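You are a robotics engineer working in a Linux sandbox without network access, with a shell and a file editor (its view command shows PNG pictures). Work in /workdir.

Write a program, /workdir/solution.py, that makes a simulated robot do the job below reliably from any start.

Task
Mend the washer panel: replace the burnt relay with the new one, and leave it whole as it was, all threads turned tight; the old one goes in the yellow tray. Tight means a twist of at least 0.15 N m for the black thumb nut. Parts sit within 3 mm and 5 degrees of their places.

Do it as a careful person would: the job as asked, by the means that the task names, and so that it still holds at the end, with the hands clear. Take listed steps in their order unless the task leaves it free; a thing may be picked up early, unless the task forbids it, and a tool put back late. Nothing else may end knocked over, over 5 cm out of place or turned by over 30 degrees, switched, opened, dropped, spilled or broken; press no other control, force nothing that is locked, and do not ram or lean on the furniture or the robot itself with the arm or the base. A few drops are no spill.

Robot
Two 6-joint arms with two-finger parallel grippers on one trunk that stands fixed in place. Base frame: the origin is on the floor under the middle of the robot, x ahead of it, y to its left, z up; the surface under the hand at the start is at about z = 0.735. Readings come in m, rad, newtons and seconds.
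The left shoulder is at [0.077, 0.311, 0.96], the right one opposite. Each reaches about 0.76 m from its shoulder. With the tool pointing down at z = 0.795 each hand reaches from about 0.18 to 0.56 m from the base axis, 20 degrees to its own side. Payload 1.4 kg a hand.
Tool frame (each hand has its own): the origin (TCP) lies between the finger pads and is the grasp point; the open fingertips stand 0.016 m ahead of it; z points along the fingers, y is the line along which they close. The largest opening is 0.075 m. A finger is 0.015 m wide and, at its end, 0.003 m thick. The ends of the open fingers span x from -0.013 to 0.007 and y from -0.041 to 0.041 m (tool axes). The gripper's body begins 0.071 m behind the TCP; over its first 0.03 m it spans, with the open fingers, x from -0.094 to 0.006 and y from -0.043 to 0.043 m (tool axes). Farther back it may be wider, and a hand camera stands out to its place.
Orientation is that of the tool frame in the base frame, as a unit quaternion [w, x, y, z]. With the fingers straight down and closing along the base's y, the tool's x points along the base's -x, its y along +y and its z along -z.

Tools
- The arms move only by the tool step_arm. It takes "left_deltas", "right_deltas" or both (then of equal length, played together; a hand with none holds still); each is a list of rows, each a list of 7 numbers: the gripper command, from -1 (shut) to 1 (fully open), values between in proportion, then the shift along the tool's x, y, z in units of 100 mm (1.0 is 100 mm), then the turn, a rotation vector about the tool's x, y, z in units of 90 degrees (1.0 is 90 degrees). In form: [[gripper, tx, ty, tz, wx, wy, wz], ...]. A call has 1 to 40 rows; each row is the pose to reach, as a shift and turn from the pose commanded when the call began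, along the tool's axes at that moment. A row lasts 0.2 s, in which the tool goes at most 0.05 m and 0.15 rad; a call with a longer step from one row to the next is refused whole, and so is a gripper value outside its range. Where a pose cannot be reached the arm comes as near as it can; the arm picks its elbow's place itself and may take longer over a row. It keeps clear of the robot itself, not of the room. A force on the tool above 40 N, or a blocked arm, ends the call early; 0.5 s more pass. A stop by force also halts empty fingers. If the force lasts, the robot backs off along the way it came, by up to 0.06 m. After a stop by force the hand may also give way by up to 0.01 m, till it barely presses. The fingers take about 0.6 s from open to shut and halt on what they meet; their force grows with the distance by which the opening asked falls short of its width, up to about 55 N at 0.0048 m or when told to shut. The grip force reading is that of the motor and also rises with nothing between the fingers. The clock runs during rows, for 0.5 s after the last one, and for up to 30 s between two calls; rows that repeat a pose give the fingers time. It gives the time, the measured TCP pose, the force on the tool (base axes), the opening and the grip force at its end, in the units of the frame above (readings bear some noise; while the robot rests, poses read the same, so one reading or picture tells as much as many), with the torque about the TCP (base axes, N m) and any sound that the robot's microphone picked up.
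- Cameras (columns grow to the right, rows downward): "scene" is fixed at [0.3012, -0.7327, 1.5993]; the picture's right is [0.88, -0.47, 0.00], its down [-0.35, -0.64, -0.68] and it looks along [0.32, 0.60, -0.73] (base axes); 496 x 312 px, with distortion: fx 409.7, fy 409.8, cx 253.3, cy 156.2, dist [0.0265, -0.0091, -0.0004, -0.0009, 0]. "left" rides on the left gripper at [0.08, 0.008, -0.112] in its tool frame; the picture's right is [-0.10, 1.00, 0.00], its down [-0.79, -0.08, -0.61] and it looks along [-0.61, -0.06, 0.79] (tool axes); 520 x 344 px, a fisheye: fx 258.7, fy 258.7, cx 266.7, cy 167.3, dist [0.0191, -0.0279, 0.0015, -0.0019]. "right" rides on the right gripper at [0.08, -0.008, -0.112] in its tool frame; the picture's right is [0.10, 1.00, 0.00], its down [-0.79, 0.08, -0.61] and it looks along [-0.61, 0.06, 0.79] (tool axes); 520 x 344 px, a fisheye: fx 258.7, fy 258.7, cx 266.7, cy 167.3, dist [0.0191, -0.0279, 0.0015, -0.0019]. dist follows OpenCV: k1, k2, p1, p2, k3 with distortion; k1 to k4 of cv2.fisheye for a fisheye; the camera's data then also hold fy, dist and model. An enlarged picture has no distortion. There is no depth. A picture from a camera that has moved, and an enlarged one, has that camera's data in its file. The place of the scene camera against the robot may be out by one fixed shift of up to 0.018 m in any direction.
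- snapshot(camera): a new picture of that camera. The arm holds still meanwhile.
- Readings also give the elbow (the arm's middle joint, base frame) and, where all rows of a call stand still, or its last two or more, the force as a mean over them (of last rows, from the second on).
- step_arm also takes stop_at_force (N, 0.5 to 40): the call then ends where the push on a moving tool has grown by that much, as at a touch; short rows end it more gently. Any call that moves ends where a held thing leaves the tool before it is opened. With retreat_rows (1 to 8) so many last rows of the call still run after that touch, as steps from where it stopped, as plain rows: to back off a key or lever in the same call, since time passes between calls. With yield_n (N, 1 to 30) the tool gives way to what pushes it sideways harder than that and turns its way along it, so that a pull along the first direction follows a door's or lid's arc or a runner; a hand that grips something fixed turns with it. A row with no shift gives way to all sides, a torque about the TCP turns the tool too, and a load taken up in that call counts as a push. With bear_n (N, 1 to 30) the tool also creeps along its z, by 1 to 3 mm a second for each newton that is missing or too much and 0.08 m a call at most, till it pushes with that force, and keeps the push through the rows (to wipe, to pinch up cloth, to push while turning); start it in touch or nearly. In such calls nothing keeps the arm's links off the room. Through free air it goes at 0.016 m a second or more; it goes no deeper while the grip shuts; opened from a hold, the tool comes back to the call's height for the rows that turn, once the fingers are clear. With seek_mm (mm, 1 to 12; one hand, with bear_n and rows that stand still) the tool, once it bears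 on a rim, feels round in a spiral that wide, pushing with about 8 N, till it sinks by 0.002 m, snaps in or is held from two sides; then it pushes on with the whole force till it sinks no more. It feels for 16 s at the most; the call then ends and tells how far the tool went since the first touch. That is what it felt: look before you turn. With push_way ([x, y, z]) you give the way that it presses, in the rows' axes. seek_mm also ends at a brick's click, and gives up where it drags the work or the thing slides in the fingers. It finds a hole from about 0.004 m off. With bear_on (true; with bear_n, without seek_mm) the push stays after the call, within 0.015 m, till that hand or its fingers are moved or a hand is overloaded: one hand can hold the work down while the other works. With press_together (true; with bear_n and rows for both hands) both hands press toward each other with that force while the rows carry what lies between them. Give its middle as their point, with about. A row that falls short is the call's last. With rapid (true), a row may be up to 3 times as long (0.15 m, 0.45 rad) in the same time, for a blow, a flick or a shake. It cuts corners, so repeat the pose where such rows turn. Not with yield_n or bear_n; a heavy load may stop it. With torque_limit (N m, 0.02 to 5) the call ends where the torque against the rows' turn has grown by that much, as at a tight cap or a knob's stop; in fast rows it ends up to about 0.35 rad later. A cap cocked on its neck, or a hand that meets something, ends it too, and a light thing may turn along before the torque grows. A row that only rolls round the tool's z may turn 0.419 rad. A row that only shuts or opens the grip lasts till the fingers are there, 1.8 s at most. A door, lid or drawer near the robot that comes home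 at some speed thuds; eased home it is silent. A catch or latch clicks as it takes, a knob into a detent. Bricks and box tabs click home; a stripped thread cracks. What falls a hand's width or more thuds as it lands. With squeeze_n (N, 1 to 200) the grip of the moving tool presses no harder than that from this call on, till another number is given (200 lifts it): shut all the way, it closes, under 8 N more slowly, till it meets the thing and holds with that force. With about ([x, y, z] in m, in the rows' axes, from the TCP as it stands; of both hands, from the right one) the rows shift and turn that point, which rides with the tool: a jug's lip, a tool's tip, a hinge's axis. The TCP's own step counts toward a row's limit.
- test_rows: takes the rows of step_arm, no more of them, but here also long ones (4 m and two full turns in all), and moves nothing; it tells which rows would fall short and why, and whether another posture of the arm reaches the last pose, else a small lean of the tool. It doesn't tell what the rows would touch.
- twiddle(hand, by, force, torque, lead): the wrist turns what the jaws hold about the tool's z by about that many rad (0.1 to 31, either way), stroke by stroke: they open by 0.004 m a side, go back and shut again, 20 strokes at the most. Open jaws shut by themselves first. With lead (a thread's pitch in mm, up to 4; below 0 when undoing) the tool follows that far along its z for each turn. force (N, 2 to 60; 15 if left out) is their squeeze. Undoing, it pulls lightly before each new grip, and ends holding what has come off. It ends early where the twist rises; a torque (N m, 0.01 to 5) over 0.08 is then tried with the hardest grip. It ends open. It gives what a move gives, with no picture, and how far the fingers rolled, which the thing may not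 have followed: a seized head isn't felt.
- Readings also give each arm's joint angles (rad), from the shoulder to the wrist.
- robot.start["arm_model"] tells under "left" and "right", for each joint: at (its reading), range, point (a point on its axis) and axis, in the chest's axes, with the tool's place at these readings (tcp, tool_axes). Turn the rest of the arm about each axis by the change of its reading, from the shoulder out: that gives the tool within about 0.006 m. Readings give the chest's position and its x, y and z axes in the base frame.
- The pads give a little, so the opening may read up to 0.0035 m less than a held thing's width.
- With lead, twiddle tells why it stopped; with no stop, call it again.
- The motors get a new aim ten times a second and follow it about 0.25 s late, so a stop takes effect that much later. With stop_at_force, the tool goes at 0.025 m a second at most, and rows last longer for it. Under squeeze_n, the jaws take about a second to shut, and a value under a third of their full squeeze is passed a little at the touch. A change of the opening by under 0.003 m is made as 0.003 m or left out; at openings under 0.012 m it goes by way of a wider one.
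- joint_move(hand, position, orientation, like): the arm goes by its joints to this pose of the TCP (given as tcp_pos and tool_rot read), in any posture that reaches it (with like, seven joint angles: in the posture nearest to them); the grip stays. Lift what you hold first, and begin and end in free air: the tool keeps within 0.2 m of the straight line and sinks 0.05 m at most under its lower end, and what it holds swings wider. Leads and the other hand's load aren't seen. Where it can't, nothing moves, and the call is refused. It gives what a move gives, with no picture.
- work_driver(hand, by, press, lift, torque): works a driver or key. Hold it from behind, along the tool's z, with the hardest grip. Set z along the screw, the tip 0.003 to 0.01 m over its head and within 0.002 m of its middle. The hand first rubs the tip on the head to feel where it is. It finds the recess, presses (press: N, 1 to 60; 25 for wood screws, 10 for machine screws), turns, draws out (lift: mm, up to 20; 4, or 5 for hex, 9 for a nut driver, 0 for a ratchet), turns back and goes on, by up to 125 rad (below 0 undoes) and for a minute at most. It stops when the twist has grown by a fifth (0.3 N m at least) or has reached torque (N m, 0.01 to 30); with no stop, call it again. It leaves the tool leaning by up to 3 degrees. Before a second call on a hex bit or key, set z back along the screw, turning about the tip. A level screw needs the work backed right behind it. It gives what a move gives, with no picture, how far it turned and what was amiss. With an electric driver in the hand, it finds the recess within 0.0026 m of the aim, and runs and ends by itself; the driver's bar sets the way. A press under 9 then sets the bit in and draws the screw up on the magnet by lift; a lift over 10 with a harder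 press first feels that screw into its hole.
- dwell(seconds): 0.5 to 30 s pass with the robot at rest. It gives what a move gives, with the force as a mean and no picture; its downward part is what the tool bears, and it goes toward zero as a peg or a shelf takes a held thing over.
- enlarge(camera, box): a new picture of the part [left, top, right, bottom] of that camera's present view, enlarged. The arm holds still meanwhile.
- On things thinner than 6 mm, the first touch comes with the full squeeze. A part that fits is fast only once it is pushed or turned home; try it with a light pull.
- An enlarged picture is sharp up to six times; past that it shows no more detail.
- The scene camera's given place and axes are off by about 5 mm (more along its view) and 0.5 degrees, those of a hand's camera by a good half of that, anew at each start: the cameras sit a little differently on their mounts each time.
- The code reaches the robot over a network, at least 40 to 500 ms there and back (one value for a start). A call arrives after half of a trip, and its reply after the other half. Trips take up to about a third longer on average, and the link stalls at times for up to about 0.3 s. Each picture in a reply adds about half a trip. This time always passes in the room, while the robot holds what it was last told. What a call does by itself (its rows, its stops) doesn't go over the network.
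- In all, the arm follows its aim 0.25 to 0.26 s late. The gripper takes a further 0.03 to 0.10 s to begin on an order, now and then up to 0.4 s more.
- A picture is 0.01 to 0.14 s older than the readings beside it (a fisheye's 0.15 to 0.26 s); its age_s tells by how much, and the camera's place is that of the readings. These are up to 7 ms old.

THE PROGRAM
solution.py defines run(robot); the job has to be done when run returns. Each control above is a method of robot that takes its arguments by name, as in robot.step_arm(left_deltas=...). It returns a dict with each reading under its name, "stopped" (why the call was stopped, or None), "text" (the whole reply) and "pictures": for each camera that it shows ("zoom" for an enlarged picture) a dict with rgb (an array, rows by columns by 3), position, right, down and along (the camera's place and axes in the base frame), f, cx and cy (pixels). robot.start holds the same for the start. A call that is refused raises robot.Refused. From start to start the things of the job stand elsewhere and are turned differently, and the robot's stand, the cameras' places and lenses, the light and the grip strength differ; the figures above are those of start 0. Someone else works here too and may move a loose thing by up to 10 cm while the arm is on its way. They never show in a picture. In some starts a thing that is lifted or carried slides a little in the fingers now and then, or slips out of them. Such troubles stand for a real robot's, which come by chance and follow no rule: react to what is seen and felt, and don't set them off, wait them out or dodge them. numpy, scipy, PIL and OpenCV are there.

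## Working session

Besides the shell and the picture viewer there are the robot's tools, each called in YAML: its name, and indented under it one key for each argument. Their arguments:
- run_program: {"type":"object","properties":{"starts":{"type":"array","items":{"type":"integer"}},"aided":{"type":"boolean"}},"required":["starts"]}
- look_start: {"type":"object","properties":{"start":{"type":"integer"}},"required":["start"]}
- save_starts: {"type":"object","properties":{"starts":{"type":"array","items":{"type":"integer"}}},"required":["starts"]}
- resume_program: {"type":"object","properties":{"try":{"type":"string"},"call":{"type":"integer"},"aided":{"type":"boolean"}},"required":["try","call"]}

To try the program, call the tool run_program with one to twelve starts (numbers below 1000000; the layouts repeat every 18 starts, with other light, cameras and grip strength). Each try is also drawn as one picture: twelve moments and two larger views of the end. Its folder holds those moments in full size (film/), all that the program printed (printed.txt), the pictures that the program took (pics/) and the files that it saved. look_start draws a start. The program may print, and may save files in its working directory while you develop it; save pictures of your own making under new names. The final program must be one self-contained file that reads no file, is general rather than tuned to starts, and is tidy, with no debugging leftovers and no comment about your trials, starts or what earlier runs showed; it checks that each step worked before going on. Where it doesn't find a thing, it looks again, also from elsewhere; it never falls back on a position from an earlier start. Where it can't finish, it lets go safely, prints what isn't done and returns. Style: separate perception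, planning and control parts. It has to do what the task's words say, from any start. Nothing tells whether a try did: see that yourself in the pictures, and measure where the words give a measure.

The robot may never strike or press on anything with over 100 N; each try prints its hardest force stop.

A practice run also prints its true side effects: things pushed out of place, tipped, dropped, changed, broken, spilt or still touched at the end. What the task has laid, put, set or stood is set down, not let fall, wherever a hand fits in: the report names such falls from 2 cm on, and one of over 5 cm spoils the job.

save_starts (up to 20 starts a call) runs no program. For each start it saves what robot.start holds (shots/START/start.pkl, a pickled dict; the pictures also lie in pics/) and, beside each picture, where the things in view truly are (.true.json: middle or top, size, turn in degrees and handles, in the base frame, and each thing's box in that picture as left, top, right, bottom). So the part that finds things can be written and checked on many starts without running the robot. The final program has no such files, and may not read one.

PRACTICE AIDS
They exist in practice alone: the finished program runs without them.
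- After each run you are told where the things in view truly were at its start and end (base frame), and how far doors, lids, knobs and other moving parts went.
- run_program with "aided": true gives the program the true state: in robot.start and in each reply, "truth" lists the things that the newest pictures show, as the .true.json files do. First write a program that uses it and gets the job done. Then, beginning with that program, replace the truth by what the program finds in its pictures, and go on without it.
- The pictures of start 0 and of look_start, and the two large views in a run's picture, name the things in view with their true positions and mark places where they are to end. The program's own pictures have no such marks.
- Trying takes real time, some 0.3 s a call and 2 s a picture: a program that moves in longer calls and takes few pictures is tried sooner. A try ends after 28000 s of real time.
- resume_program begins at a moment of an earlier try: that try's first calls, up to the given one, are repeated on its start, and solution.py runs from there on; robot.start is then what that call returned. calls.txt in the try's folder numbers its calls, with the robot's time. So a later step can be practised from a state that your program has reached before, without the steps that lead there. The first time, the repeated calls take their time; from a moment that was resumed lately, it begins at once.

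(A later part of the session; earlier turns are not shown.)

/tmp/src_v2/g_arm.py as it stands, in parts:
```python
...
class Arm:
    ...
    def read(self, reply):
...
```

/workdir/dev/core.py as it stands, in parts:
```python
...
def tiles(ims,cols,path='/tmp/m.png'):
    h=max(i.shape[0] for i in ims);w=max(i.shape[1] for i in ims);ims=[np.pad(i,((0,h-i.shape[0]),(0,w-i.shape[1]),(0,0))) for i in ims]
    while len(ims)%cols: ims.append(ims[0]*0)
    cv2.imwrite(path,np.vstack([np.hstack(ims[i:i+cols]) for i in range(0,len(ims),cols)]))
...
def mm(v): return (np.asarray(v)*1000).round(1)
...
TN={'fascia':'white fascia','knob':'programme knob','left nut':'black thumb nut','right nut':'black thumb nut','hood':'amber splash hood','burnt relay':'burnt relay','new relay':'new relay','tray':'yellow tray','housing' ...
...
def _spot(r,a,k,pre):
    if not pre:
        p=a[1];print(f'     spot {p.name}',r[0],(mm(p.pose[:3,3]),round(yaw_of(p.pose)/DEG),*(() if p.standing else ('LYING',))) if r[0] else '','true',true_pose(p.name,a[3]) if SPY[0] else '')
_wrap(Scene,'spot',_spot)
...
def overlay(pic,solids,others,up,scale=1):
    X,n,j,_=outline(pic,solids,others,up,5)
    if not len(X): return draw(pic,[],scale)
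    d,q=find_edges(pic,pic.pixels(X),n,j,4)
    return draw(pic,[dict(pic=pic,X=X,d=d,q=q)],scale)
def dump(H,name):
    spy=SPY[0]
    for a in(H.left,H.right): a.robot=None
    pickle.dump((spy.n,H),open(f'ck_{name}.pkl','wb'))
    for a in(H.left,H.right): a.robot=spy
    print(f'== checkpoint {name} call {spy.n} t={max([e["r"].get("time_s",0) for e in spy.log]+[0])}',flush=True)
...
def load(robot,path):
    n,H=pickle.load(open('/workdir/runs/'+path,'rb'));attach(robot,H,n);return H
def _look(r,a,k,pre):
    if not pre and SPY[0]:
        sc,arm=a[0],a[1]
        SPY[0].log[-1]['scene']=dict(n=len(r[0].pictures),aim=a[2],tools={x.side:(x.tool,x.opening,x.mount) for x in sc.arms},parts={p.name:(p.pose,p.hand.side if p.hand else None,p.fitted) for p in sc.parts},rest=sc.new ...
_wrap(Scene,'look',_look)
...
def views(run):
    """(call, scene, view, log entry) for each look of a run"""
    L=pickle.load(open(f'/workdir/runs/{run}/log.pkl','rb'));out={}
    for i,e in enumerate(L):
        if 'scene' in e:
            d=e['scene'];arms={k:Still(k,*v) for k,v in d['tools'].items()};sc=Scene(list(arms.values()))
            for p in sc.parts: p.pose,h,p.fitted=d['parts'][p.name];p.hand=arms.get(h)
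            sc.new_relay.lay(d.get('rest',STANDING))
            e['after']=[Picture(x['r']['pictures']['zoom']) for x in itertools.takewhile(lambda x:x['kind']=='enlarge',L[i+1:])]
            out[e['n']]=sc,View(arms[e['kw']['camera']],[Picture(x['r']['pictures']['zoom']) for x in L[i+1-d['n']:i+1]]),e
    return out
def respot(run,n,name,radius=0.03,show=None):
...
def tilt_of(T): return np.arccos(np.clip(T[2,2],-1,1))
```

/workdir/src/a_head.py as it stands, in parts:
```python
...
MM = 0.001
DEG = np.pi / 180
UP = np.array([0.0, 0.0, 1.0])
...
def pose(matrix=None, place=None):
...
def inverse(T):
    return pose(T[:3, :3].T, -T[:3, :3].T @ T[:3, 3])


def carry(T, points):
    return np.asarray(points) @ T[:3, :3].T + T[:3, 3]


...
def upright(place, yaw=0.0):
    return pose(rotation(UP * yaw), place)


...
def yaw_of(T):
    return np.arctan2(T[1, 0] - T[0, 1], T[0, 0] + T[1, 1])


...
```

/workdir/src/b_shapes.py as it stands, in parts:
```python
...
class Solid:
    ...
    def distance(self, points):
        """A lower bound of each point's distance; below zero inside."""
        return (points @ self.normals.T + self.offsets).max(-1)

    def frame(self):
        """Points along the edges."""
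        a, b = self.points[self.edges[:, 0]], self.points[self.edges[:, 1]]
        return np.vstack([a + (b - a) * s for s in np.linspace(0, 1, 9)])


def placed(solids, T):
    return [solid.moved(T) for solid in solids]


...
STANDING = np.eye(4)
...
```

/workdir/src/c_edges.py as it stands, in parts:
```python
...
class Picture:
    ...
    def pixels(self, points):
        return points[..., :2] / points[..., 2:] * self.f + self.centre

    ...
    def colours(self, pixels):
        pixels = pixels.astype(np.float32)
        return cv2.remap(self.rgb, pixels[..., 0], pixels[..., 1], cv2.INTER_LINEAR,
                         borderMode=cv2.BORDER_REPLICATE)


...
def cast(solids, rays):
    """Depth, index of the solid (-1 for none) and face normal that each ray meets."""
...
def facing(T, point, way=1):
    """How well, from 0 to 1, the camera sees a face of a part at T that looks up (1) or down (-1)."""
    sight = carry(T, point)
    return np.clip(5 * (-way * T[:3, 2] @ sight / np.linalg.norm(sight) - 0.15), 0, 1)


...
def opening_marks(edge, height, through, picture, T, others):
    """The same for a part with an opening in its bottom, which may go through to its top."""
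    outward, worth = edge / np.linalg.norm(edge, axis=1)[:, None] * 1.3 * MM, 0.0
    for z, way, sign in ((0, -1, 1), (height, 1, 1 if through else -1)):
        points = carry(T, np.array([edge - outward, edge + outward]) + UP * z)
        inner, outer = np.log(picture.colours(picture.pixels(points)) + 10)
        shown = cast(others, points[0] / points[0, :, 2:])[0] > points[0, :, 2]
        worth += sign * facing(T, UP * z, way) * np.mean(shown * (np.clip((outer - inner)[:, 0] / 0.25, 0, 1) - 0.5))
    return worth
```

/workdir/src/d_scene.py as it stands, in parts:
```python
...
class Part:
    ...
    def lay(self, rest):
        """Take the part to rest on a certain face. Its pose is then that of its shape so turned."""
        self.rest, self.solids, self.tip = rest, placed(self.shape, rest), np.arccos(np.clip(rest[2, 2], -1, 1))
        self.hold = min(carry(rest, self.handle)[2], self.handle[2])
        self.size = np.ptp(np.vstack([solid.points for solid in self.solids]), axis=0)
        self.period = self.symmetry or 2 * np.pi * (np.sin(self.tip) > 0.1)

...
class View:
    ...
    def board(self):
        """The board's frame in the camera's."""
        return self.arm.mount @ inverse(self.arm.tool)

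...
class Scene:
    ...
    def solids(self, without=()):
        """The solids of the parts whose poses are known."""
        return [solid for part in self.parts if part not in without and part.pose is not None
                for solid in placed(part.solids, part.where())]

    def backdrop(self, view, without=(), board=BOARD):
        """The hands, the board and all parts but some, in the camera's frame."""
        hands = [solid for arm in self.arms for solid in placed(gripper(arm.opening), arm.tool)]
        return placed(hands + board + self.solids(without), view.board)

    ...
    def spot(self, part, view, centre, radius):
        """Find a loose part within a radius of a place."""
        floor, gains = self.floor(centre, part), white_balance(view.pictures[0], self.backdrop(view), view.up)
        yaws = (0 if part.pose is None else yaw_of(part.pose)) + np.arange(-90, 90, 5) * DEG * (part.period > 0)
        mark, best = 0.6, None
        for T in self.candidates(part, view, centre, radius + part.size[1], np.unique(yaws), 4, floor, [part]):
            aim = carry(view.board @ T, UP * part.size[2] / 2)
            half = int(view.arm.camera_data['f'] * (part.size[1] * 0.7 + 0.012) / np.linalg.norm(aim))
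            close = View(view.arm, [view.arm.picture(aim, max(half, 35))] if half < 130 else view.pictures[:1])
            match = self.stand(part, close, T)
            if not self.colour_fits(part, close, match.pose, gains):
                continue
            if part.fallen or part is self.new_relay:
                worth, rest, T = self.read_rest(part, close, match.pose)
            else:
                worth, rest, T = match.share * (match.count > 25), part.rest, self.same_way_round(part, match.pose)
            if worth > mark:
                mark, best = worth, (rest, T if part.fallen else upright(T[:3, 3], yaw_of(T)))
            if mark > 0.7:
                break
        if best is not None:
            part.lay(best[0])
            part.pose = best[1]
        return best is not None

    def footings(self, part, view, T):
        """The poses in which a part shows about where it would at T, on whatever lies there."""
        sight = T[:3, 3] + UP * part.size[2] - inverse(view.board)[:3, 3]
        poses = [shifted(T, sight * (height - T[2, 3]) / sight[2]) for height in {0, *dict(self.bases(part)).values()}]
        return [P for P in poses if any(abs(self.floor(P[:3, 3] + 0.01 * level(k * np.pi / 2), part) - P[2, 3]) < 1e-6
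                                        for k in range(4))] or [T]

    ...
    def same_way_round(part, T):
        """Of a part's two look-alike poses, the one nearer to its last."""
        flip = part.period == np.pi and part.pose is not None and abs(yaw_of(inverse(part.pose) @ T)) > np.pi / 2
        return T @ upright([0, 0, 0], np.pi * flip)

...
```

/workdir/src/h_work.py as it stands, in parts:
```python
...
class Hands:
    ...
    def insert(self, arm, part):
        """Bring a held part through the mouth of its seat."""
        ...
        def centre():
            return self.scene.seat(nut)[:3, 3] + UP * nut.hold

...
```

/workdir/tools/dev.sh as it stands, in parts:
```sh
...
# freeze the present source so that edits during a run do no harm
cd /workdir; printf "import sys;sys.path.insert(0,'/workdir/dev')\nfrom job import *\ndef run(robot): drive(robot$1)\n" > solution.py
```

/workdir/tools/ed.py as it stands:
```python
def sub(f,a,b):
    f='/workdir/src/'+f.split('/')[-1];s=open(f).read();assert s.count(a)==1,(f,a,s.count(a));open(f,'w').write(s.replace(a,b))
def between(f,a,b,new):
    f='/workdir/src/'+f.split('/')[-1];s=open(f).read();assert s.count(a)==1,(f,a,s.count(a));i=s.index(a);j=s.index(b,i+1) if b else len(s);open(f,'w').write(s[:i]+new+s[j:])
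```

```bash
cd /workdir; python3 - <<'E'
s=open('dev/core.py').read()
s=s.replace("rest=sc.new_relay.rest)","rest=sc.new_relay.rest,rests={p.name:(p.rest,p.fallen) for p in sc.parts})")
s=s.replace("            sc.new_relay.lay(d.get('rest',STANDING))\n","            sc.new_relay.lay(d.get('rest',STANDING))\n            for p in sc.parts:\n                if 'rests' in d: p.lay(d['rests'][p.name][0]);p.fallen=d['rests'][p.name][1]\n")
s=s.replace("*(() if p.standing else ('LYING',)))","*(() if p.standing else (f'LYING{p.tip/DEG:.0f}',)),*([f'tilt{tilt_of(p.pose)/DEG:.0f}'] if p.fallen else []))")
open('dev/core.py','w').write(s)
E
cat > /tmp/collect.py <<'E'
"""collect.py OUT RUN...: the looks in which a dropped part was sought"""
import sys;sys.path.insert(0,'/workdir/dev')
from core import *
import re
D=[]
for run in sys.argv[2:]:
    dropped=set();n=None;want=[]
    for l in open(f'/workdir/runs/{run}/dev.txt'):
        m=re.match(r">>>> DROP \(\('([a-z ]+)'",l)
        if m: dropped.add(m[1])
        m=re.match(r'  \[(\d+)\] look',l)
        if m: n=int(m[1])
        m=re.match(r'     spot ([a-z ]+) (True|False)',l)
        if m and m[1] in dropped: want.append((n,m[1]))
    V=views(run);count={}
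    for n,name in want:
        if n not in V: continue
        sc,v,e=V[n];T=e['r'].get('truth') or []
        b=[t for t in T if t['name']=='panel kit board'];c=[t for t in T if t['name']==TN[name]]
        if not(b and c): continue
        B=inverse(upright([*b[0]['centre'][:2],0.735],(b[0]['yaw']+90)*DEG))
        t=min(c,key=lambda t:np.linalg.norm(carry(B,t['centre'])-e['scene']['aim']));P=carry(B,t['centre'])
        uv=v.pictures[0].pixels(carry(v.board,P))
        if not ((uv>20).all() and (uv<500).all()) or np.linalg.norm((P-e['scene']['aim'])[:2])>0.14: continue
        key=(name,tuple(np.round(P*50)));count[key]=count.get(key,0)+1
        if count[key]>4: continue
        for p in v.pictures+e['after']: p.rgb=p.rgb.astype(np.uint8)
        D.append((run,n,name,sc,v,dict(scene=e['scene'],after=e['after']),(mm(P).round(),t['yaw'],t.get('tilt'))))
    del V
pickle.dump(D,open(sys.argv[1],'wb'));print(len(D))
E
python3 /tmp/collect.py /tmp/fallen.pkl $(cd runs; ls -d 042_*); cat > /tmp/lf.py <<'E'
import sys;sys.path.insert(0,'/workdir/dev')
from core import *
import core
D=pickle.load(open(sys.argv[1],'rb'))
sel=eval(sys.argv[2]) if len(sys.argv)>2 else slice(None)
idx=list(range(len(D)))[sel] if isinstance(sel,slice) else sel
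LOG=[];_rr=Scene.read_rest
def rr(s,p,v,T):
    r=_rr(s,p,v,T);LOG.append((r,v));return r
Scene.read_rest=rr
ims=[]
for i in idx:
    run,n,name,old,v,e,true=D[i]
    sc=Scene(old.arms)
    for p,o in zip(sc.parts,old.parts): p.pose,p.hand,p.fitted=o.pose,o.hand,o.fitted
    sc.new_relay.lay(old.new_relay.rest)
    for p in v.pictures+e['after']: p.rgb=p.rgb.astype(np.float32)
    part=[p for p in sc.parts if p.name==name][0];part.fallen=True;part.fitted=False;centre=e['scene']['aim']
    used=[]
    def picture(aim,half):
        pics=[q for q in e['after'] if np.linalg.norm(q.pixels(aim)-260)<110]
        if pics: used.append('c');return min(pics,key=lambda q:np.linalg.norm(q.pixels(aim)-260))
        used.append('w');w=v.pictures[0];uv=w.pixels(aim);k=165/half
        q=copy.copy(w);q.f=w.f*k;q.centre=(w.centre-uv)*k+260
        q.rgb=cv2.warpAffine(w.rgb,np.array([[k,0,260-uv[0]*k],[0,k,260-uv[1]*k]]),(520,520),flags=cv2.INTER_CUBIC,borderMode=cv2.BORDER_REPLICATE);q.size=np.array([520,520]);return q
    v.arm.picture=picture;v.arm.camera_data=dict(f=258.7);LOG.clear();t0=time.time()
    so=sys.stdout;sys.stdout=open('/dev/null','w');ok=sc.spot(part,v,centre,0.13 if abs(centre[2]-.01)<1e-6 else 0.03);sys.stdout=so
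    c=mm(carry(part.pose,UP*part.size[2]/2)).round();R=part.pose@part.rest
    good=ok and np.linalg.norm(c-true[0])<7 and abs(tilt_of(R)/DEG-(true[2] or 0))<12
    print(i,run[-3:],n,name,''.join(used),'OK ' if good else 'BAD' if ok else 'MISS',c if ok else '',f'tip {part.tip/DEG:.0f} tilt {tilt_of(R)/DEG:.0f} yaw {yaw_of(part.pose)/DEG:.0f}' if ok else '',[round(r[0][0],2) for r in LOG],'true',*true,f'{time.time()-t0:.0f}s',flush=True)
    if len(sys.argv)>3:
        if LOG:
            (w,rest,T),cl=max(LOG,key=lambda r:r[0][0]);part.lay(rest)
            im=overlay(cl.pictures[0],placed(part.solids,cl.board@T),sc.backdrop(cl,[part]),v.up)
        else: im=v.pictures[0].rgb[...,::-1].astype(np.uint8)
        im=cv2.resize(im,(400,400));cv2.putText(im,str(i),(5,20),0,.6,(0,255,255),2);ims.append(im)
if ims: tiles(ims,4)
E
(OMP_NUM_THREADS=1 python3 /tmp/lf.py /tmp/fallen.pkl "slice(0,None,2)" > /tmp/a0.txt 2>&1 &  OMP_NUM_THREADS=1 python3 /tmp/lf.py /tmp/fallen.pkl "slice(1,None,2)" > /tmp/a1.txt 2>&1; wait); sort -n /tmp/a0.txt /tmp/a1.txt
```

```text
57
0 200 261 new relay c OK  [-97. 235.   9.] tip 0 tilt 0 yaw -91 [np.float64(1.15)] true [-96. 235.   8.] 179.0 0 1s
1 200 265 new relay c OK  [-97. 236.  10.] tip 0 tilt 0 yaw -91 [np.float64(1.45)] true [-96. 235.   8.] 179.0 0 1s
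2 201 62 knob c OK  [-138.  -67.   10.] tip 0 tilt 0 yaw 0 [np.float64(1.37)] true [-137.  -67.    9.] -92.0 0 1s
3 201 205 hood c OK  [-124.   80.   16.] tip 90 tilt 90 yaw -129 [np.float64(1.16)] true [-124.   81.   16.] 50.0 90 3s
4 201 209 hood c OK  [-124.   80.   16.] tip 90 tilt 90 yaw 51 [np.float64(1.0)] true [-124.   81.   16.] 50.0 90 4s
5 201 213 hood c OK  [-124.   80.   16.] tip 90 tilt 90 yaw -129 [np.float64(1.13)] true [-124.   81.   16.] 50.0 90 2s
6 201 220 hood w OK  [-124.   80.   16.] tip 90 tilt 90 yaw 50 [np.float64(0.83)] true [-124.   81.   16.] 50.0 90 3s
7 202 62 knob cccc MISS   [np.float64(0.4), np.float64(0.54), np.float64(0.56), np.float64(0.42)] true [-206.  -63.    9.] -89.0 0 7s
8 202 69 knob w OK  [-206.  -63.   10.] tip 0 tilt 0 yaw -0 [np.float64(1.04)] true [-206.  -63.    9.] -89.0 0 2s
9 202 73 knob c OK  [-206.  -63.    9.] tip 0 tilt 0 yaw 0 [np.float64(1.36)] true [-206.  -63.    9.] -89.0 0 1s
10 202 169 left nut c OK  [-160.  149.    8.] tip 180 tilt 178 yaw 0 [np.float64(1.28)] true [-159.  148.    7.] -104.0 180 2s
11 202 173 left nut c OK  [-161.  149.    8.] tip 180 tilt 180 yaw 0 [np.float64(1.32)] true [-159.  148.    7.] -104.0 180 2s
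12 202 360 left nut c OK  [-127.  150.    9.] tip 180 tilt 179 yaw -0 [np.float64(1.32)] true [-125.  149.    7.] -104.0 180 2s
13 204 60 knob c OK  [-126.  -68.   10.] tip 0 tilt 0 yaw -0 [np.float64(1.34)] true [-126.  -68.    9.] -92.0 0 1s
14 204 182 fascia  MISS   [np.float64(0.0), np.float64(0.0)] true [-96. -13.  26.] -92.0 9 2s
15 204 185 fascia  OK  [-95. -12.  25.] tip 0 tilt 10 yaw -2 [np.float64(0.81)] true [-96. -13.  26.] -92.0 9 1s
16 204 188 fascia  OK  [-96. -12.  26.] tip 0 tilt 10 yaw -2 [np.float64(0.85)] true [-96. -13.  26.] -92.0 9 1s
17 204 200 fascia  OK  [-94. -13.  24.] tip 0 tilt 10 yaw -1 [np.float64(0.84)] true [-96. -13.  26.] -92.0 9 1s
18 205 60 knob c OK  [-126.  -59.   10.] tip 0 tilt 0 yaw -0 [np.float64(1.39)] true [-125.  -59.    9.] -90.0 0 0s
19 205 270 new relay c OK  [ 20. 276.  18.] tip 0 tilt 0 yaw 177 [np.float64(1.15)] true [ 20. 275.  17.] 87.0 0 1s
20 205 282 new relay c OK  [-206.  188.    8.] tip 0 tilt 0 yaw 50 [np.float64(1.43)] true [-205.  185.    8.] -40.0 0 0s
21 205 490 new relay c OK  [-121.  209.   10.] tip 0 tilt 0 yaw 0 [np.float64(1.37)] true [-120.  209.    8.] -90.0 0 1s
22 205 565 hood c OK  [-50.  19.  21.] tip 180 tilt 180 yaw 172 [np.float64(1.16)] true [-50.  19.  20.] 82.0 180 3s
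23 205 569 hood c OK  [-50.  19.  21.] tip 180 tilt 180 yaw -8 [np.float64(1.18)] true [-50.  19.  20.] 82.0 180 3s
24 205 959 hood c OK  [-128.   88.   12.] tip 180 tilt 180 yaw -179 [np.float64(1.23)] true [-127.   88.   11.] 90.0 180 3s
25 206 105 right nut cccc OK  [-111. -148.   12.] tip 49 tilt 49 yaw 24 [np.float64(0.69), np.float64(0.0), np.float64(0.0)] true [-112. -148.   10.] -83.0 45 7s
26 206 112 right nut c OK  [-112. -147.   16.] tip 49 tilt 46 yaw 30 [np.float64(0.8)] true [-112. -148.   10.] -83.0 45 2s
27 206 119 right nut c BAD [-124. -150.   12.] tip 49 tilt 49 yaw 155 [np.float64(0.72)] true [-112. -148.   10.] -83.0 45 2s
28 206 126 right nut c OK  [-111. -146.   14.] tip 49 tilt 43 yaw 30 [np.float64(1.2)] true [-112. -148.   10.] -83.0 45 1s
29 207 62 knob c OK  [-104.  -64.   10.] tip 0 tilt 0 yaw 0 [np.float64(1.42)] true [-104.  -64.    9.] -89.0 0 1s
30 207 66 knob c OK  [-104.  -64.    9.] tip 0 tilt 0 yaw -0 [np.float64(1.35)] true [-104.  -64.    9.] -89.0 0 1s
31 207 203 hood c OK  [-136.   72.   15.] tip 90 tilt 90 yaw 100 [np.float64(0.91)] true [-137.   73.   16.] 100.0 90 3s
32 207 207 hood c OK  [-138.   72.   15.] tip 90 tilt 89 yaw 100 [np.float64(1.1)] true [-137.   73.   16.] 100.0 90 3s
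33 207 211 hood c OK  [-136.   72.   14.] tip 90 tilt 89 yaw 100 [np.float64(1.12)] true [-137.   73.   16.] 100.0 90 3s
34 207 215 hood w BAD [-137.   65.   12.] tip 0 tilt 0 yaw 10 [np.float64(0.76)] true [-137.   73.   16.] 100.0 90 4s
35 208 164 left nut c BAD [-90. 119.  14.] tip 90 tilt 101 yaw -39 [np.float64(0.75)] true [-87. 118.  13.] 173.0 148 2s
36 208 171 left nut c BAD [-88. 116.  12.] tip 49 tilt 49 yaw -152 [np.float64(1.04)] true [-87. 118.  13.] 173.0 148 2s
37 208 175 left nut c BAD [-89. 117.  13.] tip 49 tilt 41 yaw -156 [np.float64(0.94)] true [-87. 118.  13.] 173.0 148 2s
38 208 182 left nut c BAD [-86. 116.   8.] tip 49 tilt 42 yaw -146 [np.float64(0.97)] true [-87. 118.  13.] 173.0 148 3s
39 210 61 knob cccc OK  [-101.    1.   17.] tip 90 tilt 90 yaw 174 [np.float64(0.5), np.float64(0.62), np.float64(0.58), np.float64(1.21)] true [-99.   0.  16.] 84.0 90 7s
40 210 68 knob c OK  [-100.    2.   15.] tip 90 tilt 90 yaw 174 [np.float64(1.17)] true [-99.   0.  16.] 84.0 90 1s
41 210 82 knob c BAD [  15. -120.   32.] tip 90 tilt 92 yaw 49 [np.float64(0.85)] true [-99.   0.  16.] 84.0 90 2s
42 210 89 knob cc BAD [ 38. 138.  18.] tip 0 tilt 0 yaw -0 [np.float64(0.64), np.float64(0.88)] true [-99.   0.  16.] 84.0 90 4s
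43 211 58 knob cccc BAD [-97. -59.  16.] tip 90 tilt 90 yaw -176 [np.float64(0.53), np.float64(0.59), np.float64(0.57), np.float64(0.6)] true [-7. -8. 54.] 100.0 180 8s
44 211 65 knob cccc BAD [  -6. -118.   61.] tip 90 tilt 90 yaw -169 [np.float64(0.0), np.float64(0.63), np.float64(0.53), np.float64(0.9)] true [-7. -8. 54.] 100.0 180 7s
45 211 79 knob ccc OK  [-7. -7. 53.] tip 180 tilt 179 yaw 0 [np.float64(0.53), np.float64(0.0), np.float64(1.38)] true [-7. -8. 54.] 100.0 180 8s
46 211 85 knob c OK  [-9. -8. 55.] tip 180 tilt 180 yaw 0 [np.float64(1.35)] true [-7. -8. 54.] 100.0 180 2s
47 211 189 left nut cccc MISS   [np.float64(-0.0), np.float64(-0.0)] true [  0. 121.  58.] -80.0 0 5s
48 211 196 left nut cccc MISS   [np.float64(-0.0)] true [  0. 121.  58.] -80.0 0 4s
49 211 210 left nut c OK  [ -3. 124.  62.] tip 0 tilt 1 yaw 0 [np.float64(1.15)] true [  0. 121.  58.] -80.0 0 2s
50 211 246 left nut cccc MISS   [np.float64(0.47), np.float64(0.0), np.float64(-0.0)] true [  0. 121.  58.] -80.0 0 8s
51 212 104 right nut c OK  [-103. -150.    8.] tip 0 tilt 0 yaw -0 [np.float64(1.26)] true [-103. -150.    7.] -96.0 0 1s
52 212 108 right nut c OK  [-102. -149.    7.] tip 0 tilt 0 yaw -0 [np.float64(1.24)] true [-103. -150.    7.] -96.0 0 1s
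53 212 164 left nut cc OK  [-102.  147.   10.] tip 0 tilt 2 yaw 0 [np.float64(0.46), np.float64(0.98)] true [-101.  146.    7.] -83.0 0 5s
54 212 171 left nut c OK  [-100.  146.    7.] tip 0 tilt 0 yaw 0 [np.float64(1.17)] true [-101.  146.    7.] -83.0 0 1s
55 212 175 left nut c OK  [-100.  147.    7.] tip 0 tilt 0 yaw 0 [np.float64(1.14)] true [-101.  146.    7.] -83.0 0 1s
56 214 145 left nut c OK  [-120.  150.   10.] tip 0 tilt 1 yaw 0 [np.float64(1.14)] true [-118.  150.    7.] -83.0 0 1s
```

```bash
cd /workdir; python3 /tmp/lf.py /tmp/fallen.pkl "[3,4,5,31,7,14,25,27,47,34,43,36]" 1 | cut -c1-150; python3 - <<'E'
import sys;sys.path.insert(0,'/workdir/dev')
from core import *
D=pickle.load(open('/tmp/fallen.pkl','rb'))
tiles([D[i][4].pictures[0].rgb[...,::-1] for i in (7,14,43,47)],4,'/tmp/m2.png')
E
```

```text
3 201 205 hood c OK  [-124.   80.   16.] tip 90 tilt 90 yaw -129 [np.float64(1.16)] true [-124.   81.   16.] 50.0 90 3s
4 201 209 hood c OK  [-124.   80.   16.] tip 90 tilt 90 yaw 51 [np.float64(1.0)] true [-124.   81.   16.] 50.0 90 4s
5 201 213 hood c OK  [-124.   80.   16.] tip 90 tilt 90 yaw -129 [np.float64(1.13)] true [-124.   81.   16.] 50.0 90 3s
31 207 203 hood c OK  [-136.   72.   15.] tip 90 tilt 90 yaw 100 [np.float64(0.91)] true [-137.   73.   16.] 100.0 90 3s
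7 202 62 knob cccc MISS   [np.float64(0.4), np.float64(0.54), np.float64(0.56), np.float64(0.42)] true [-206.  -63.    9.] -89.0 0 7s
14 204 182 fascia  MISS   [np.float64(0.0), np.float64(0.0)] true [-96. -13.  26.] -92.0 9 3s
25 206 105 right nut cccc OK  [-111. -148.   12.] tip 49 tilt 49 yaw 24 [np.float64(0.69), np.float64(0.0), np.float64(0.0)] true [-112. -148.   10.] 
27 206 119 right nut c BAD [-124. -150.   12.] tip 49 tilt 49 yaw 155 [np.float64(0.72)] true [-112. -148.   10.] -83.0 45 2s
47 211 189 left nut cccc MISS   [np.float64(-0.0), np.float64(-0.0)] true [  0. 121.  58.] -80.0 0 5s
34 207 215 hood w BAD [-137.   65.   12.] tip 0 tilt 0 yaw 10 [np.float64(0.76)] true [-137.   73.   16.] 100.0 90 4s
43 211 58 knob cccc BAD [-97. -59.  16.] tip 90 tilt 90 yaw -176 [np.float64(0.53), np.float64(0.59), np.float64(0.57), np.float64(0.6)] true [-7. -8.
36 208 171 left nut c BAD [-88. 116.  12.] tip 49 tilt 49 yaw -152 [np.float64(1.04)] true [-87. 118.  13.] 173.0 148 2s
```

View /tmp/m.png

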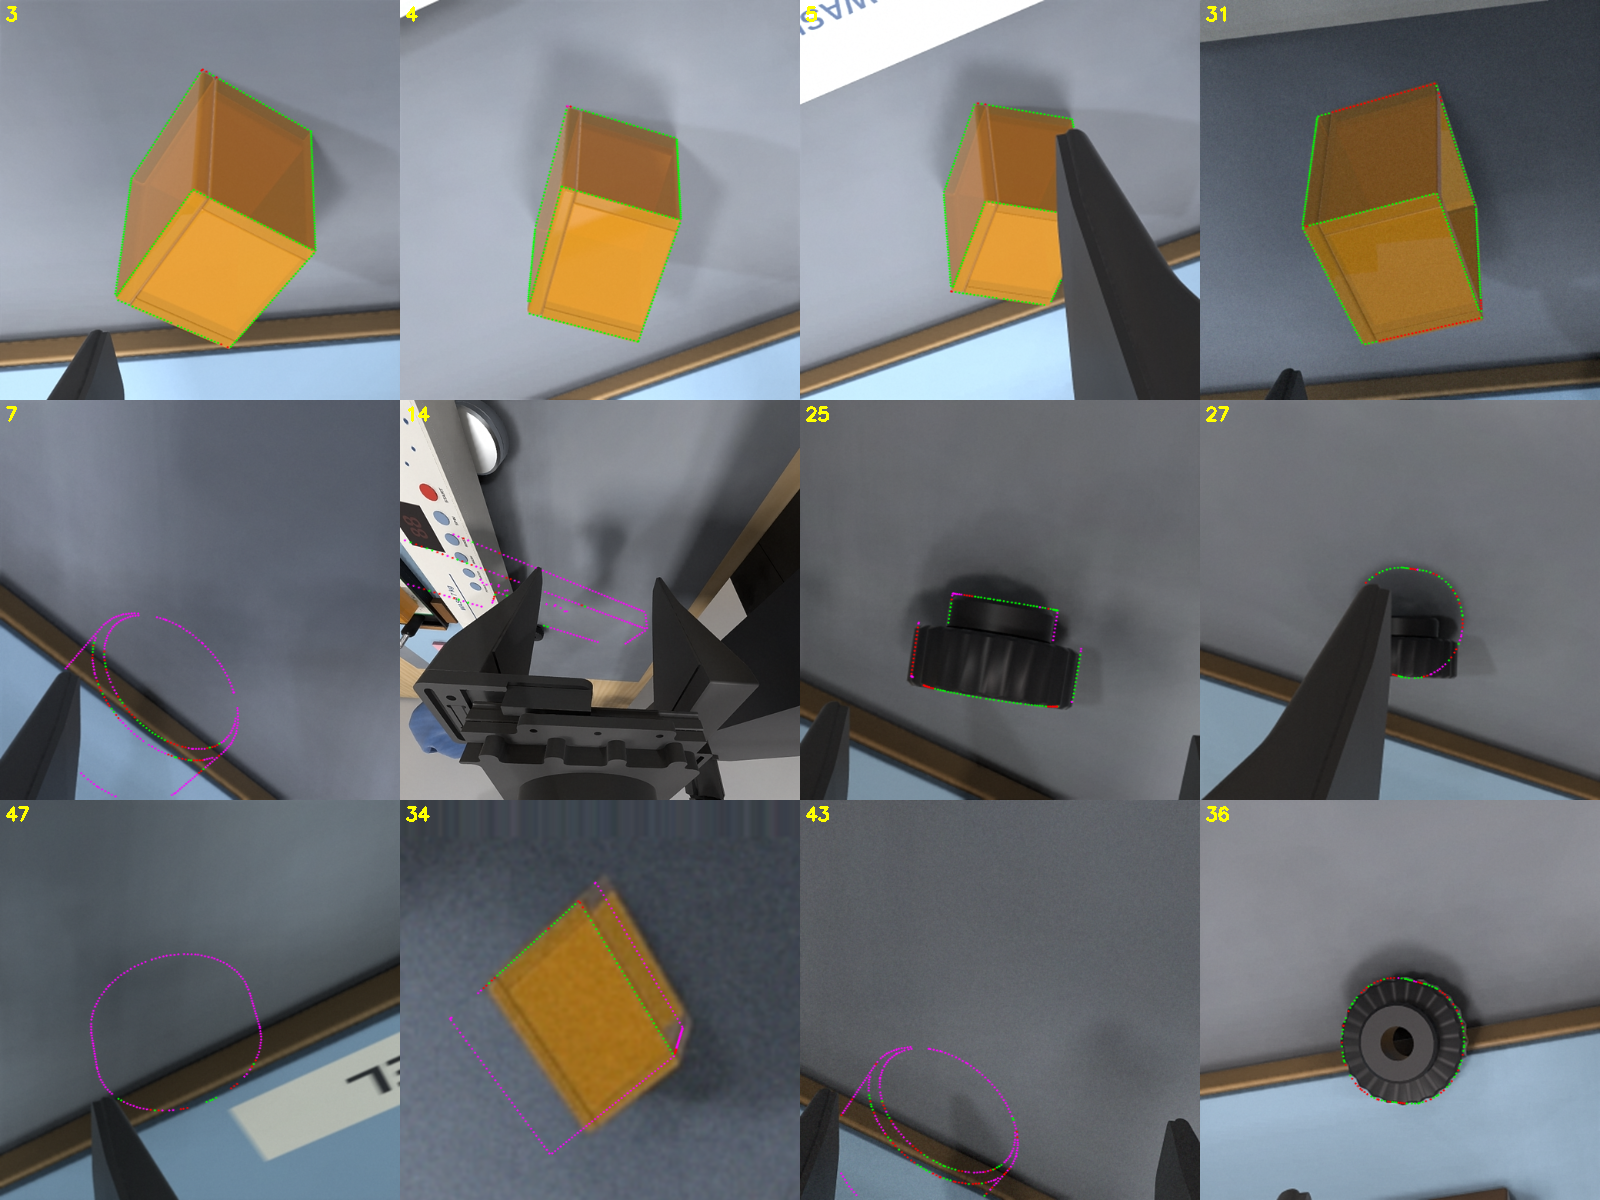

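View /tmp/m2.png

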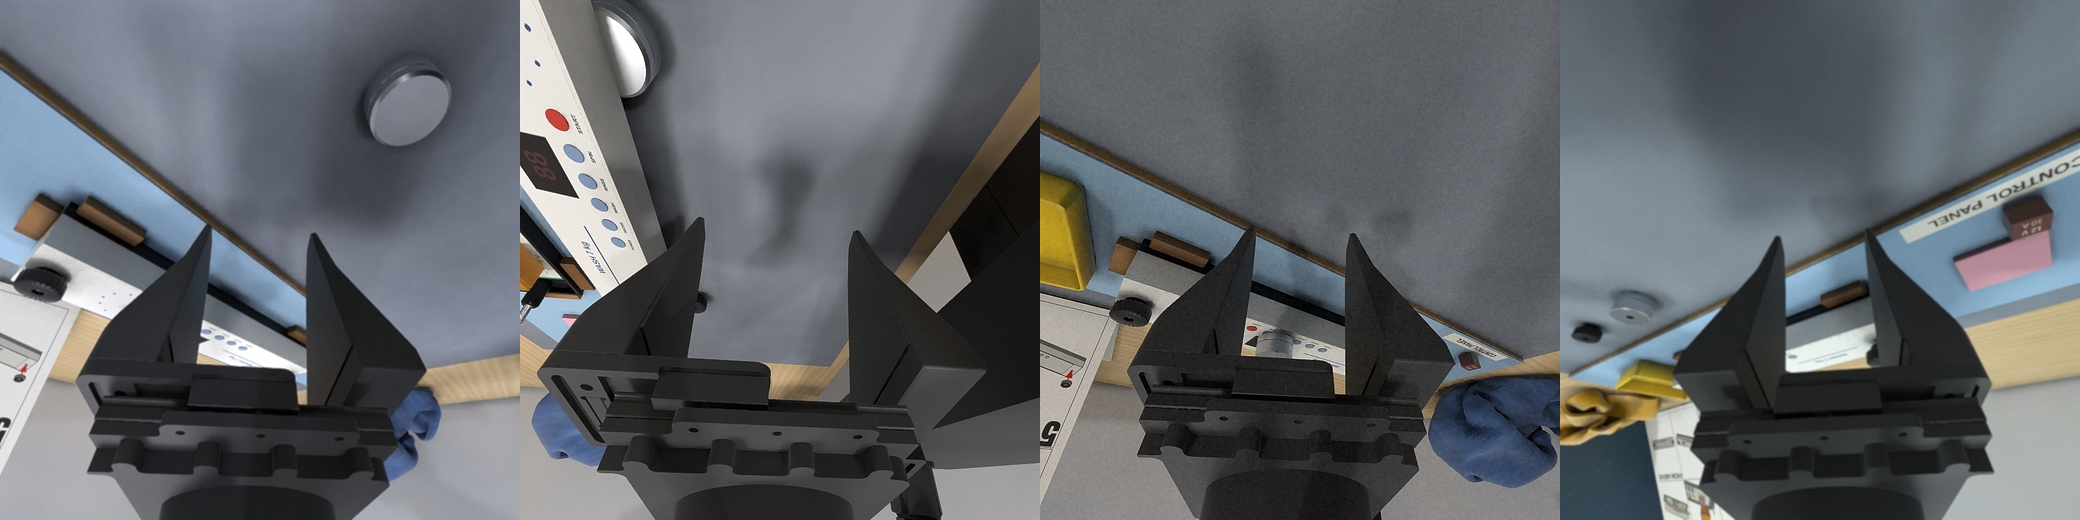

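```bash
cd /workdir; cat > /tmp/e3.py <<'E'
import sys;sys.path.insert(0,'/workdir/tools')
from ed import *
between('c_edges.py',"    for z, way, sign in (","    return worth",'''    for z, way, is_open in ((0, -1, True), (height, 1, through)):
        points = carry(T, np.array([edge - outward, edge + outward]) + UP * z)
        inner, outer = np.log(picture.colours(picture.pixels(points))[..., 0] + 10)
        shown = cast(others, points[0] / points[0, :, 2:])[0] > points[0, :, 2]
        contrast = np.clip((outer - inner) / 0.25, 0, 1)
        worth += facing(T, UP * z, way) * np.mean(shown * (contrast - 0.5 if is_open else -0.5 * contrast))
''')
sub('d_scene.py',"        mark, best = 0.6, None\n","        (mark, enough), best = (0.68, 0.9) if part.fallen else (0.6, 0.7), None\n")
sub('d_scene.py',"            if worth > mark:\n","            if worth > mark and self.has_room(part, T @ rest):\n")
sub('d_scene.py',"            if mark > 0.7:\n","            if mark > enough:\n")
sub('d_scene.py',"    def footings(self",'''    def has_room(self, part, T):
        """Whether a part's shape at T keeps out of all else."""
        points = carry(T, part.shape[0].frame())
        return all(np.mean(solid.distance(points) < -4 * MM) < 0.05 for solid in self.solids([part]))

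    def footings(self''')
sub('d_scene.py',"flip = part.period == np.pi and part.pose","flip = part.period > 0 and part.pose")
E
python3 /tmp/e3.py; sed -i 's/\[round(r\[0\]\[0\],2) for r in LOG\]/[round(float(r[0][0]),2) for r in LOG]/' /tmp/lf.py
(OMP_NUM_THREADS=1 python3 /tmp/lf.py /tmp/fallen.pkl "slice(0,None,2)" > /tmp/a0.txt 2>&1 &  OMP_NUM_THREADS=1 python3 /tmp/lf.py /tmp/fallen.pkl "slice(1,None,2)" > /tmp/a1.txt 2>&1; wait); sort -n /tmp/a0.txt /tmp/a1.txt | cut -c1-140
```

```text
0 200 261 new relay c OK  [-97. 235.   9.] tip 0 tilt 0 yaw -91 [1.15] true [-96. 235.   8.] 179.0 0 1s
1 200 265 new relay c OK  [-97. 236.  10.] tip 0 tilt 0 yaw -91 [1.45] true [-96. 235.   8.] 179.0 0 1s
2 201 62 knob c OK  [-138.  -67.   10.] tip 0 tilt 0 yaw 0 [0.99] true [-137.  -67.    9.] -92.0 0 2s
3 201 205 hood c OK  [-124.   80.   16.] tip 90 tilt 90 yaw -129 [0.99] true [-124.   81.   16.] 50.0 90 3s
4 201 209 hood c OK  [-124.   80.   16.] tip 90 tilt 90 yaw 51 [1.0] true [-124.   81.   16.] 50.0 90 3s
5 201 213 hood c OK  [-124.   80.   16.] tip 90 tilt 90 yaw -129 [0.99] true [-124.   81.   16.] 50.0 90 3s
6 201 220 hood wccc OK  [-124.   80.   16.] tip 90 tilt 90 yaw 50 [0.83, 0.0, 0.0] true [-124.   81.   16.] 50.0 90 9s
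7 202 62 knob cccc MISS   [0.0, 0.0, -0.0, 0.0] true [-206.  -63.    9.] -89.0 0 6s
8 202 69 knob wwww MISS   [0.6, 0.0, 0.0, -0.0] true [-206.  -63.    9.] -89.0 0 7s
9 202 73 knob c OK  [-206.  -63.    9.] tip 0 tilt 0 yaw 0 [0.97] true [-206.  -63.    9.] -89.0 0 2s
10 202 169 left nut c OK  [-160.  149.    8.] tip 180 tilt 178 yaw 0 [1.28] true [-159.  148.    7.] -104.0 180 2s
11 202 173 left nut c OK  [-161.  149.    8.] tip 180 tilt 180 yaw 0 [1.32] true [-159.  148.    7.] -104.0 180 2s
12 202 360 left nut c OK  [-127.  150.    9.] tip 180 tilt 179 yaw -0 [1.32] true [-125.  149.    7.] -104.0 180 2s
13 204 60 knob c OK  [-126.  -68.   10.] tip 0 tilt 0 yaw -0 [0.96] true [-126.  -68.    9.] -92.0 0 2s
14 204 182 fascia  MISS   [0.0, 0.0] true [-96. -13.  26.] -92.0 9 2s
15 204 185 fascia  OK  [-95. -12.  25.] tip 0 tilt 10 yaw -2 [0.81, 0.63, 0.0, 0.61] true [-96. -13.  26.] -92.0 9 3s
16 204 188 fascia  OK  [-96. -12.  26.] tip 0 tilt 10 yaw -2 [0.85, 0.85, 0.85, 0.64] true [-96. -13.  26.] -92.0 9 4s
17 204 200 fascia c OK  [-94. -13.  24.] tip 0 tilt 10 yaw -1 [0.84, 0.83, 0.0] true [-96. -13.  26.] -92.0 9 3s
18 205 60 knob c OK  [-126.  -59.   10.] tip 0 tilt 0 yaw -0 [1.0] true [-125.  -59.    9.] -90.0 0 2s
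19 205 270 new relay c OK  [ 20. 276.  18.] tip 0 tilt 0 yaw 177 [1.15] true [ 20. 275.  17.] 87.0 0 1s
20 205 282 new relay c OK  [-206.  188.    8.] tip 0 tilt 0 yaw 50 [1.43] true [-205.  185.    8.] -40.0 0 0s
21 205 490 new relay c OK  [-121.  209.   10.] tip 0 tilt 0 yaw 0 [1.37] true [-120.  209.    8.] -90.0 0 1s
22 205 565 hood c OK  [-50.  19.  21.] tip 180 tilt 180 yaw 172 [1.16] true [-50.  19.  20.] 82.0 180 3s
23 205 569 hood c OK  [-50.  19.  21.] tip 180 tilt 180 yaw -8 [1.18] true [-50.  19.  20.] 82.0 180 3s
24 205 959 hood c OK  [-128.   88.   12.] tip 180 tilt 180 yaw -179 [1.23] true [-127.   88.   11.] 90.0 180 3s
25 206 105 right nut cccc OK  [-111. -148.   12.] tip 49 tilt 49 yaw 24 [0.69, 0.0, 0.0] true [-112. -148.   10.] -83.0 45 6s
26 206 112 right nut cccc OK  [-112. -147.   16.] tip 49 tilt 46 yaw 30 [0.8, -0.0] true [-112. -148.   10.] -83.0 45 7s
27 206 119 right nut cwcc BAD [-124. -150.   12.] tip 49 tilt 49 yaw 155 [0.72, -0.0, -0.0] true [-112. -148.   10.] -83.0 45 6s
28 206 126 right nut c OK  [-111. -146.   14.] tip 49 tilt 43 yaw 30 [1.2] true [-112. -148.   10.] -83.0 45 1s
29 207 62 knob c OK  [-104.  -64.   10.] tip 0 tilt 0 yaw 0 [1.02] true [-104.  -64.    9.] -89.0 0 2s
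30 207 66 knob c OK  [-104.  -64.    9.] tip 0 tilt 0 yaw -0 [0.97] true [-104.  -64.    9.] -89.0 0 2s
31 207 203 hood c OK  [-136.   72.   15.] tip 90 tilt 90 yaw 100 [0.91] true [-137.   73.   16.] 100.0 90 3s
32 207 207 hood c OK  [-138.   72.   16.] tip 90 tilt 90 yaw 100 [0.89] true [-137.   73.   16.] 100.0 90 3s
33 207 211 hood c OK  [-136.   72.   14.] tip 90 tilt 89 yaw 100 [0.84] true [-137.   73.   16.] 100.0 90 3s
34 207 215 hood wccc MISS   [0.0, 0.0, 0.0, 0.0] true [-137.   73.   16.] 100.0 90 11s
35 208 164 left nut cccc BAD [-90. 119.  14.] tip 90 tilt 101 yaw -39 [0.75, 0.62, 0.0] true [-87. 118.  13.] 173.0 148 7s
36 208 171 left nut c BAD [-88. 116.  12.] tip 49 tilt 49 yaw -152 [1.04] true [-87. 118.  13.] 173.0 148 2s
37 208 175 left nut c BAD [-89. 117.  13.] tip 49 tilt 41 yaw -156 [0.94] true [-87. 118.  13.] 173.0 148 2s
38 208 182 left nut c BAD [-86. 116.   8.] tip 49 tilt 42 yaw -146 [0.97] true [-87. 118.  13.] 173.0 148 3s
39 210 61 knob cccc OK  [-101.    1.   17.] tip 90 tilt 90 yaw 174 [0.0, 0.0, 0.0, 0.82] true [-99.   0.  16.] 84.0 90 7s
40 210 68 knob cccc OK  [-100.    2.   15.] tip 90 tilt 90 yaw 174 [0.8, -0.0, 0.0, 0.0] true [-99.   0.  16.] 84.0 90 8s
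41 210 82 knob cccc MISS   [0.85, 0.57, -0.0, 0.0] true [-99.   0.  16.] 84.0 90 8s
42 210 89 knob cccc BAD [ 38. 138.  18.] tip 0 tilt 0 yaw -0 [0.33, 0.88, -0.0, -0.0] true [-99.   0.  16.] 84.0 90 8s
43 211 58 knob cccc MISS   [0.0, 0.0, 0.0, 0.0] true [-7. -8. 54.] 100.0 180 8s
44 211 65 knob cccc MISS   [0.0, 0.0, 0.0, 0.0] true [-7. -8. 54.] 100.0 180 7s
45 211 79 knob ccc OK  [-7. -7. 53.] tip 180 tilt 179 yaw 0 [0.0, 0.0, 1.38] true [-7. -8. 54.] 100.0 180 8s
46 211 85 knob c OK  [-9. -8. 55.] tip 180 tilt 180 yaw 0 [1.35] true [-7. -8. 54.] 100.0 180 2s
47 211 189 left nut cccc MISS   [-0.0, -0.0] true [  0. 121.  58.] -80.0 0 5s
48 211 196 left nut cccc MISS   [-0.0] true [  0. 121.  58.] -80.0 0 4s
49 211 210 left nut c OK  [ -3. 124.  62.] tip 0 tilt 1 yaw 0 [1.15] true [  0. 121.  58.] -80.0 0 1s
50 211 246 left nut cccc MISS   [0.47, 0.0, -0.0] true [  0. 121.  58.] -80.0 0 7s
51 212 104 right nut c OK  [-103. -150.    8.] tip 0 tilt 0 yaw -0 [1.26] true [-103. -150.    7.] -96.0 0 0s
52 212 108 right nut c OK  [-102. -149.    7.] tip 0 tilt 0 yaw -0 [1.24] true [-103. -150.    7.] -96.0 0 0s
53 212 164 left nut cc OK  [-102.  147.   10.] tip 0 tilt 2 yaw 0 [0.46, 0.98] true [-101.  146.    7.] -83.0 0 4s
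54 212 171 left nut c OK  [-100.  146.    7.] tip 0 tilt 0 yaw 0 [1.17] true [-101.  146.    7.] -83.0 0 1s
55 212 175 left nut c OK  [-100.  147.    7.] tip 0 tilt 0 yaw 0 [1.14] true [-101.  146.    7.] -83.0 0 1s
56 214 145 left nut c OK  [-120.  150.   10.] tip 0 tilt 1 yaw 0 [1.14] true [-118.  150.    7.] -83.0 0 0s
```

```bash
cd /workdir; python3 /tmp/lf.py /tmp/fallen.pkl "[42,8,41,34,39,40,50,35]" 1 | cut -c1-150
```

```text
42 210 89 knob cccc BAD [ 38. 138.  18.] tip 0 tilt 0 yaw -0 [0.33, 0.88, -0.0, -0.0] true [-99.   0.  16.] 84.0 90 8s
8 202 69 knob wwww MISS   [0.6, 0.0, 0.0, -0.0] true [-206.  -63.    9.] -89.0 0 6s
41 210 82 knob cccc MISS   [0.85, 0.57, -0.0, 0.0] true [-99.   0.  16.] 84.0 90 8s
34 207 215 hood wccc MISS   [0.0, 0.0, 0.0, 0.0] true [-137.   73.   16.] 100.0 90 11s
39 210 61 knob cccc OK  [-101.    1.   17.] tip 90 tilt 90 yaw 174 [0.0, 0.0, 0.0, 0.82] true [-99.   0.  16.] 84.0 90 6s
40 210 68 knob cccc OK  [-100.    2.   15.] tip 90 tilt 90 yaw 174 [0.8, -0.0, 0.0, 0.0] true [-99.   0.  16.] 84.0 90 7s
50 211 246 left nut cccc MISS   [0.47, 0.0, -0.0] true [  0. 121.  58.] -80.0 0 8s
35 208 164 left nut cccc BAD [-90. 119.  14.] tip 90 tilt 101 yaw -39 [0.75, 0.62, 0.0] true [-87. 118.  13.] 173.0 148 7s
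```

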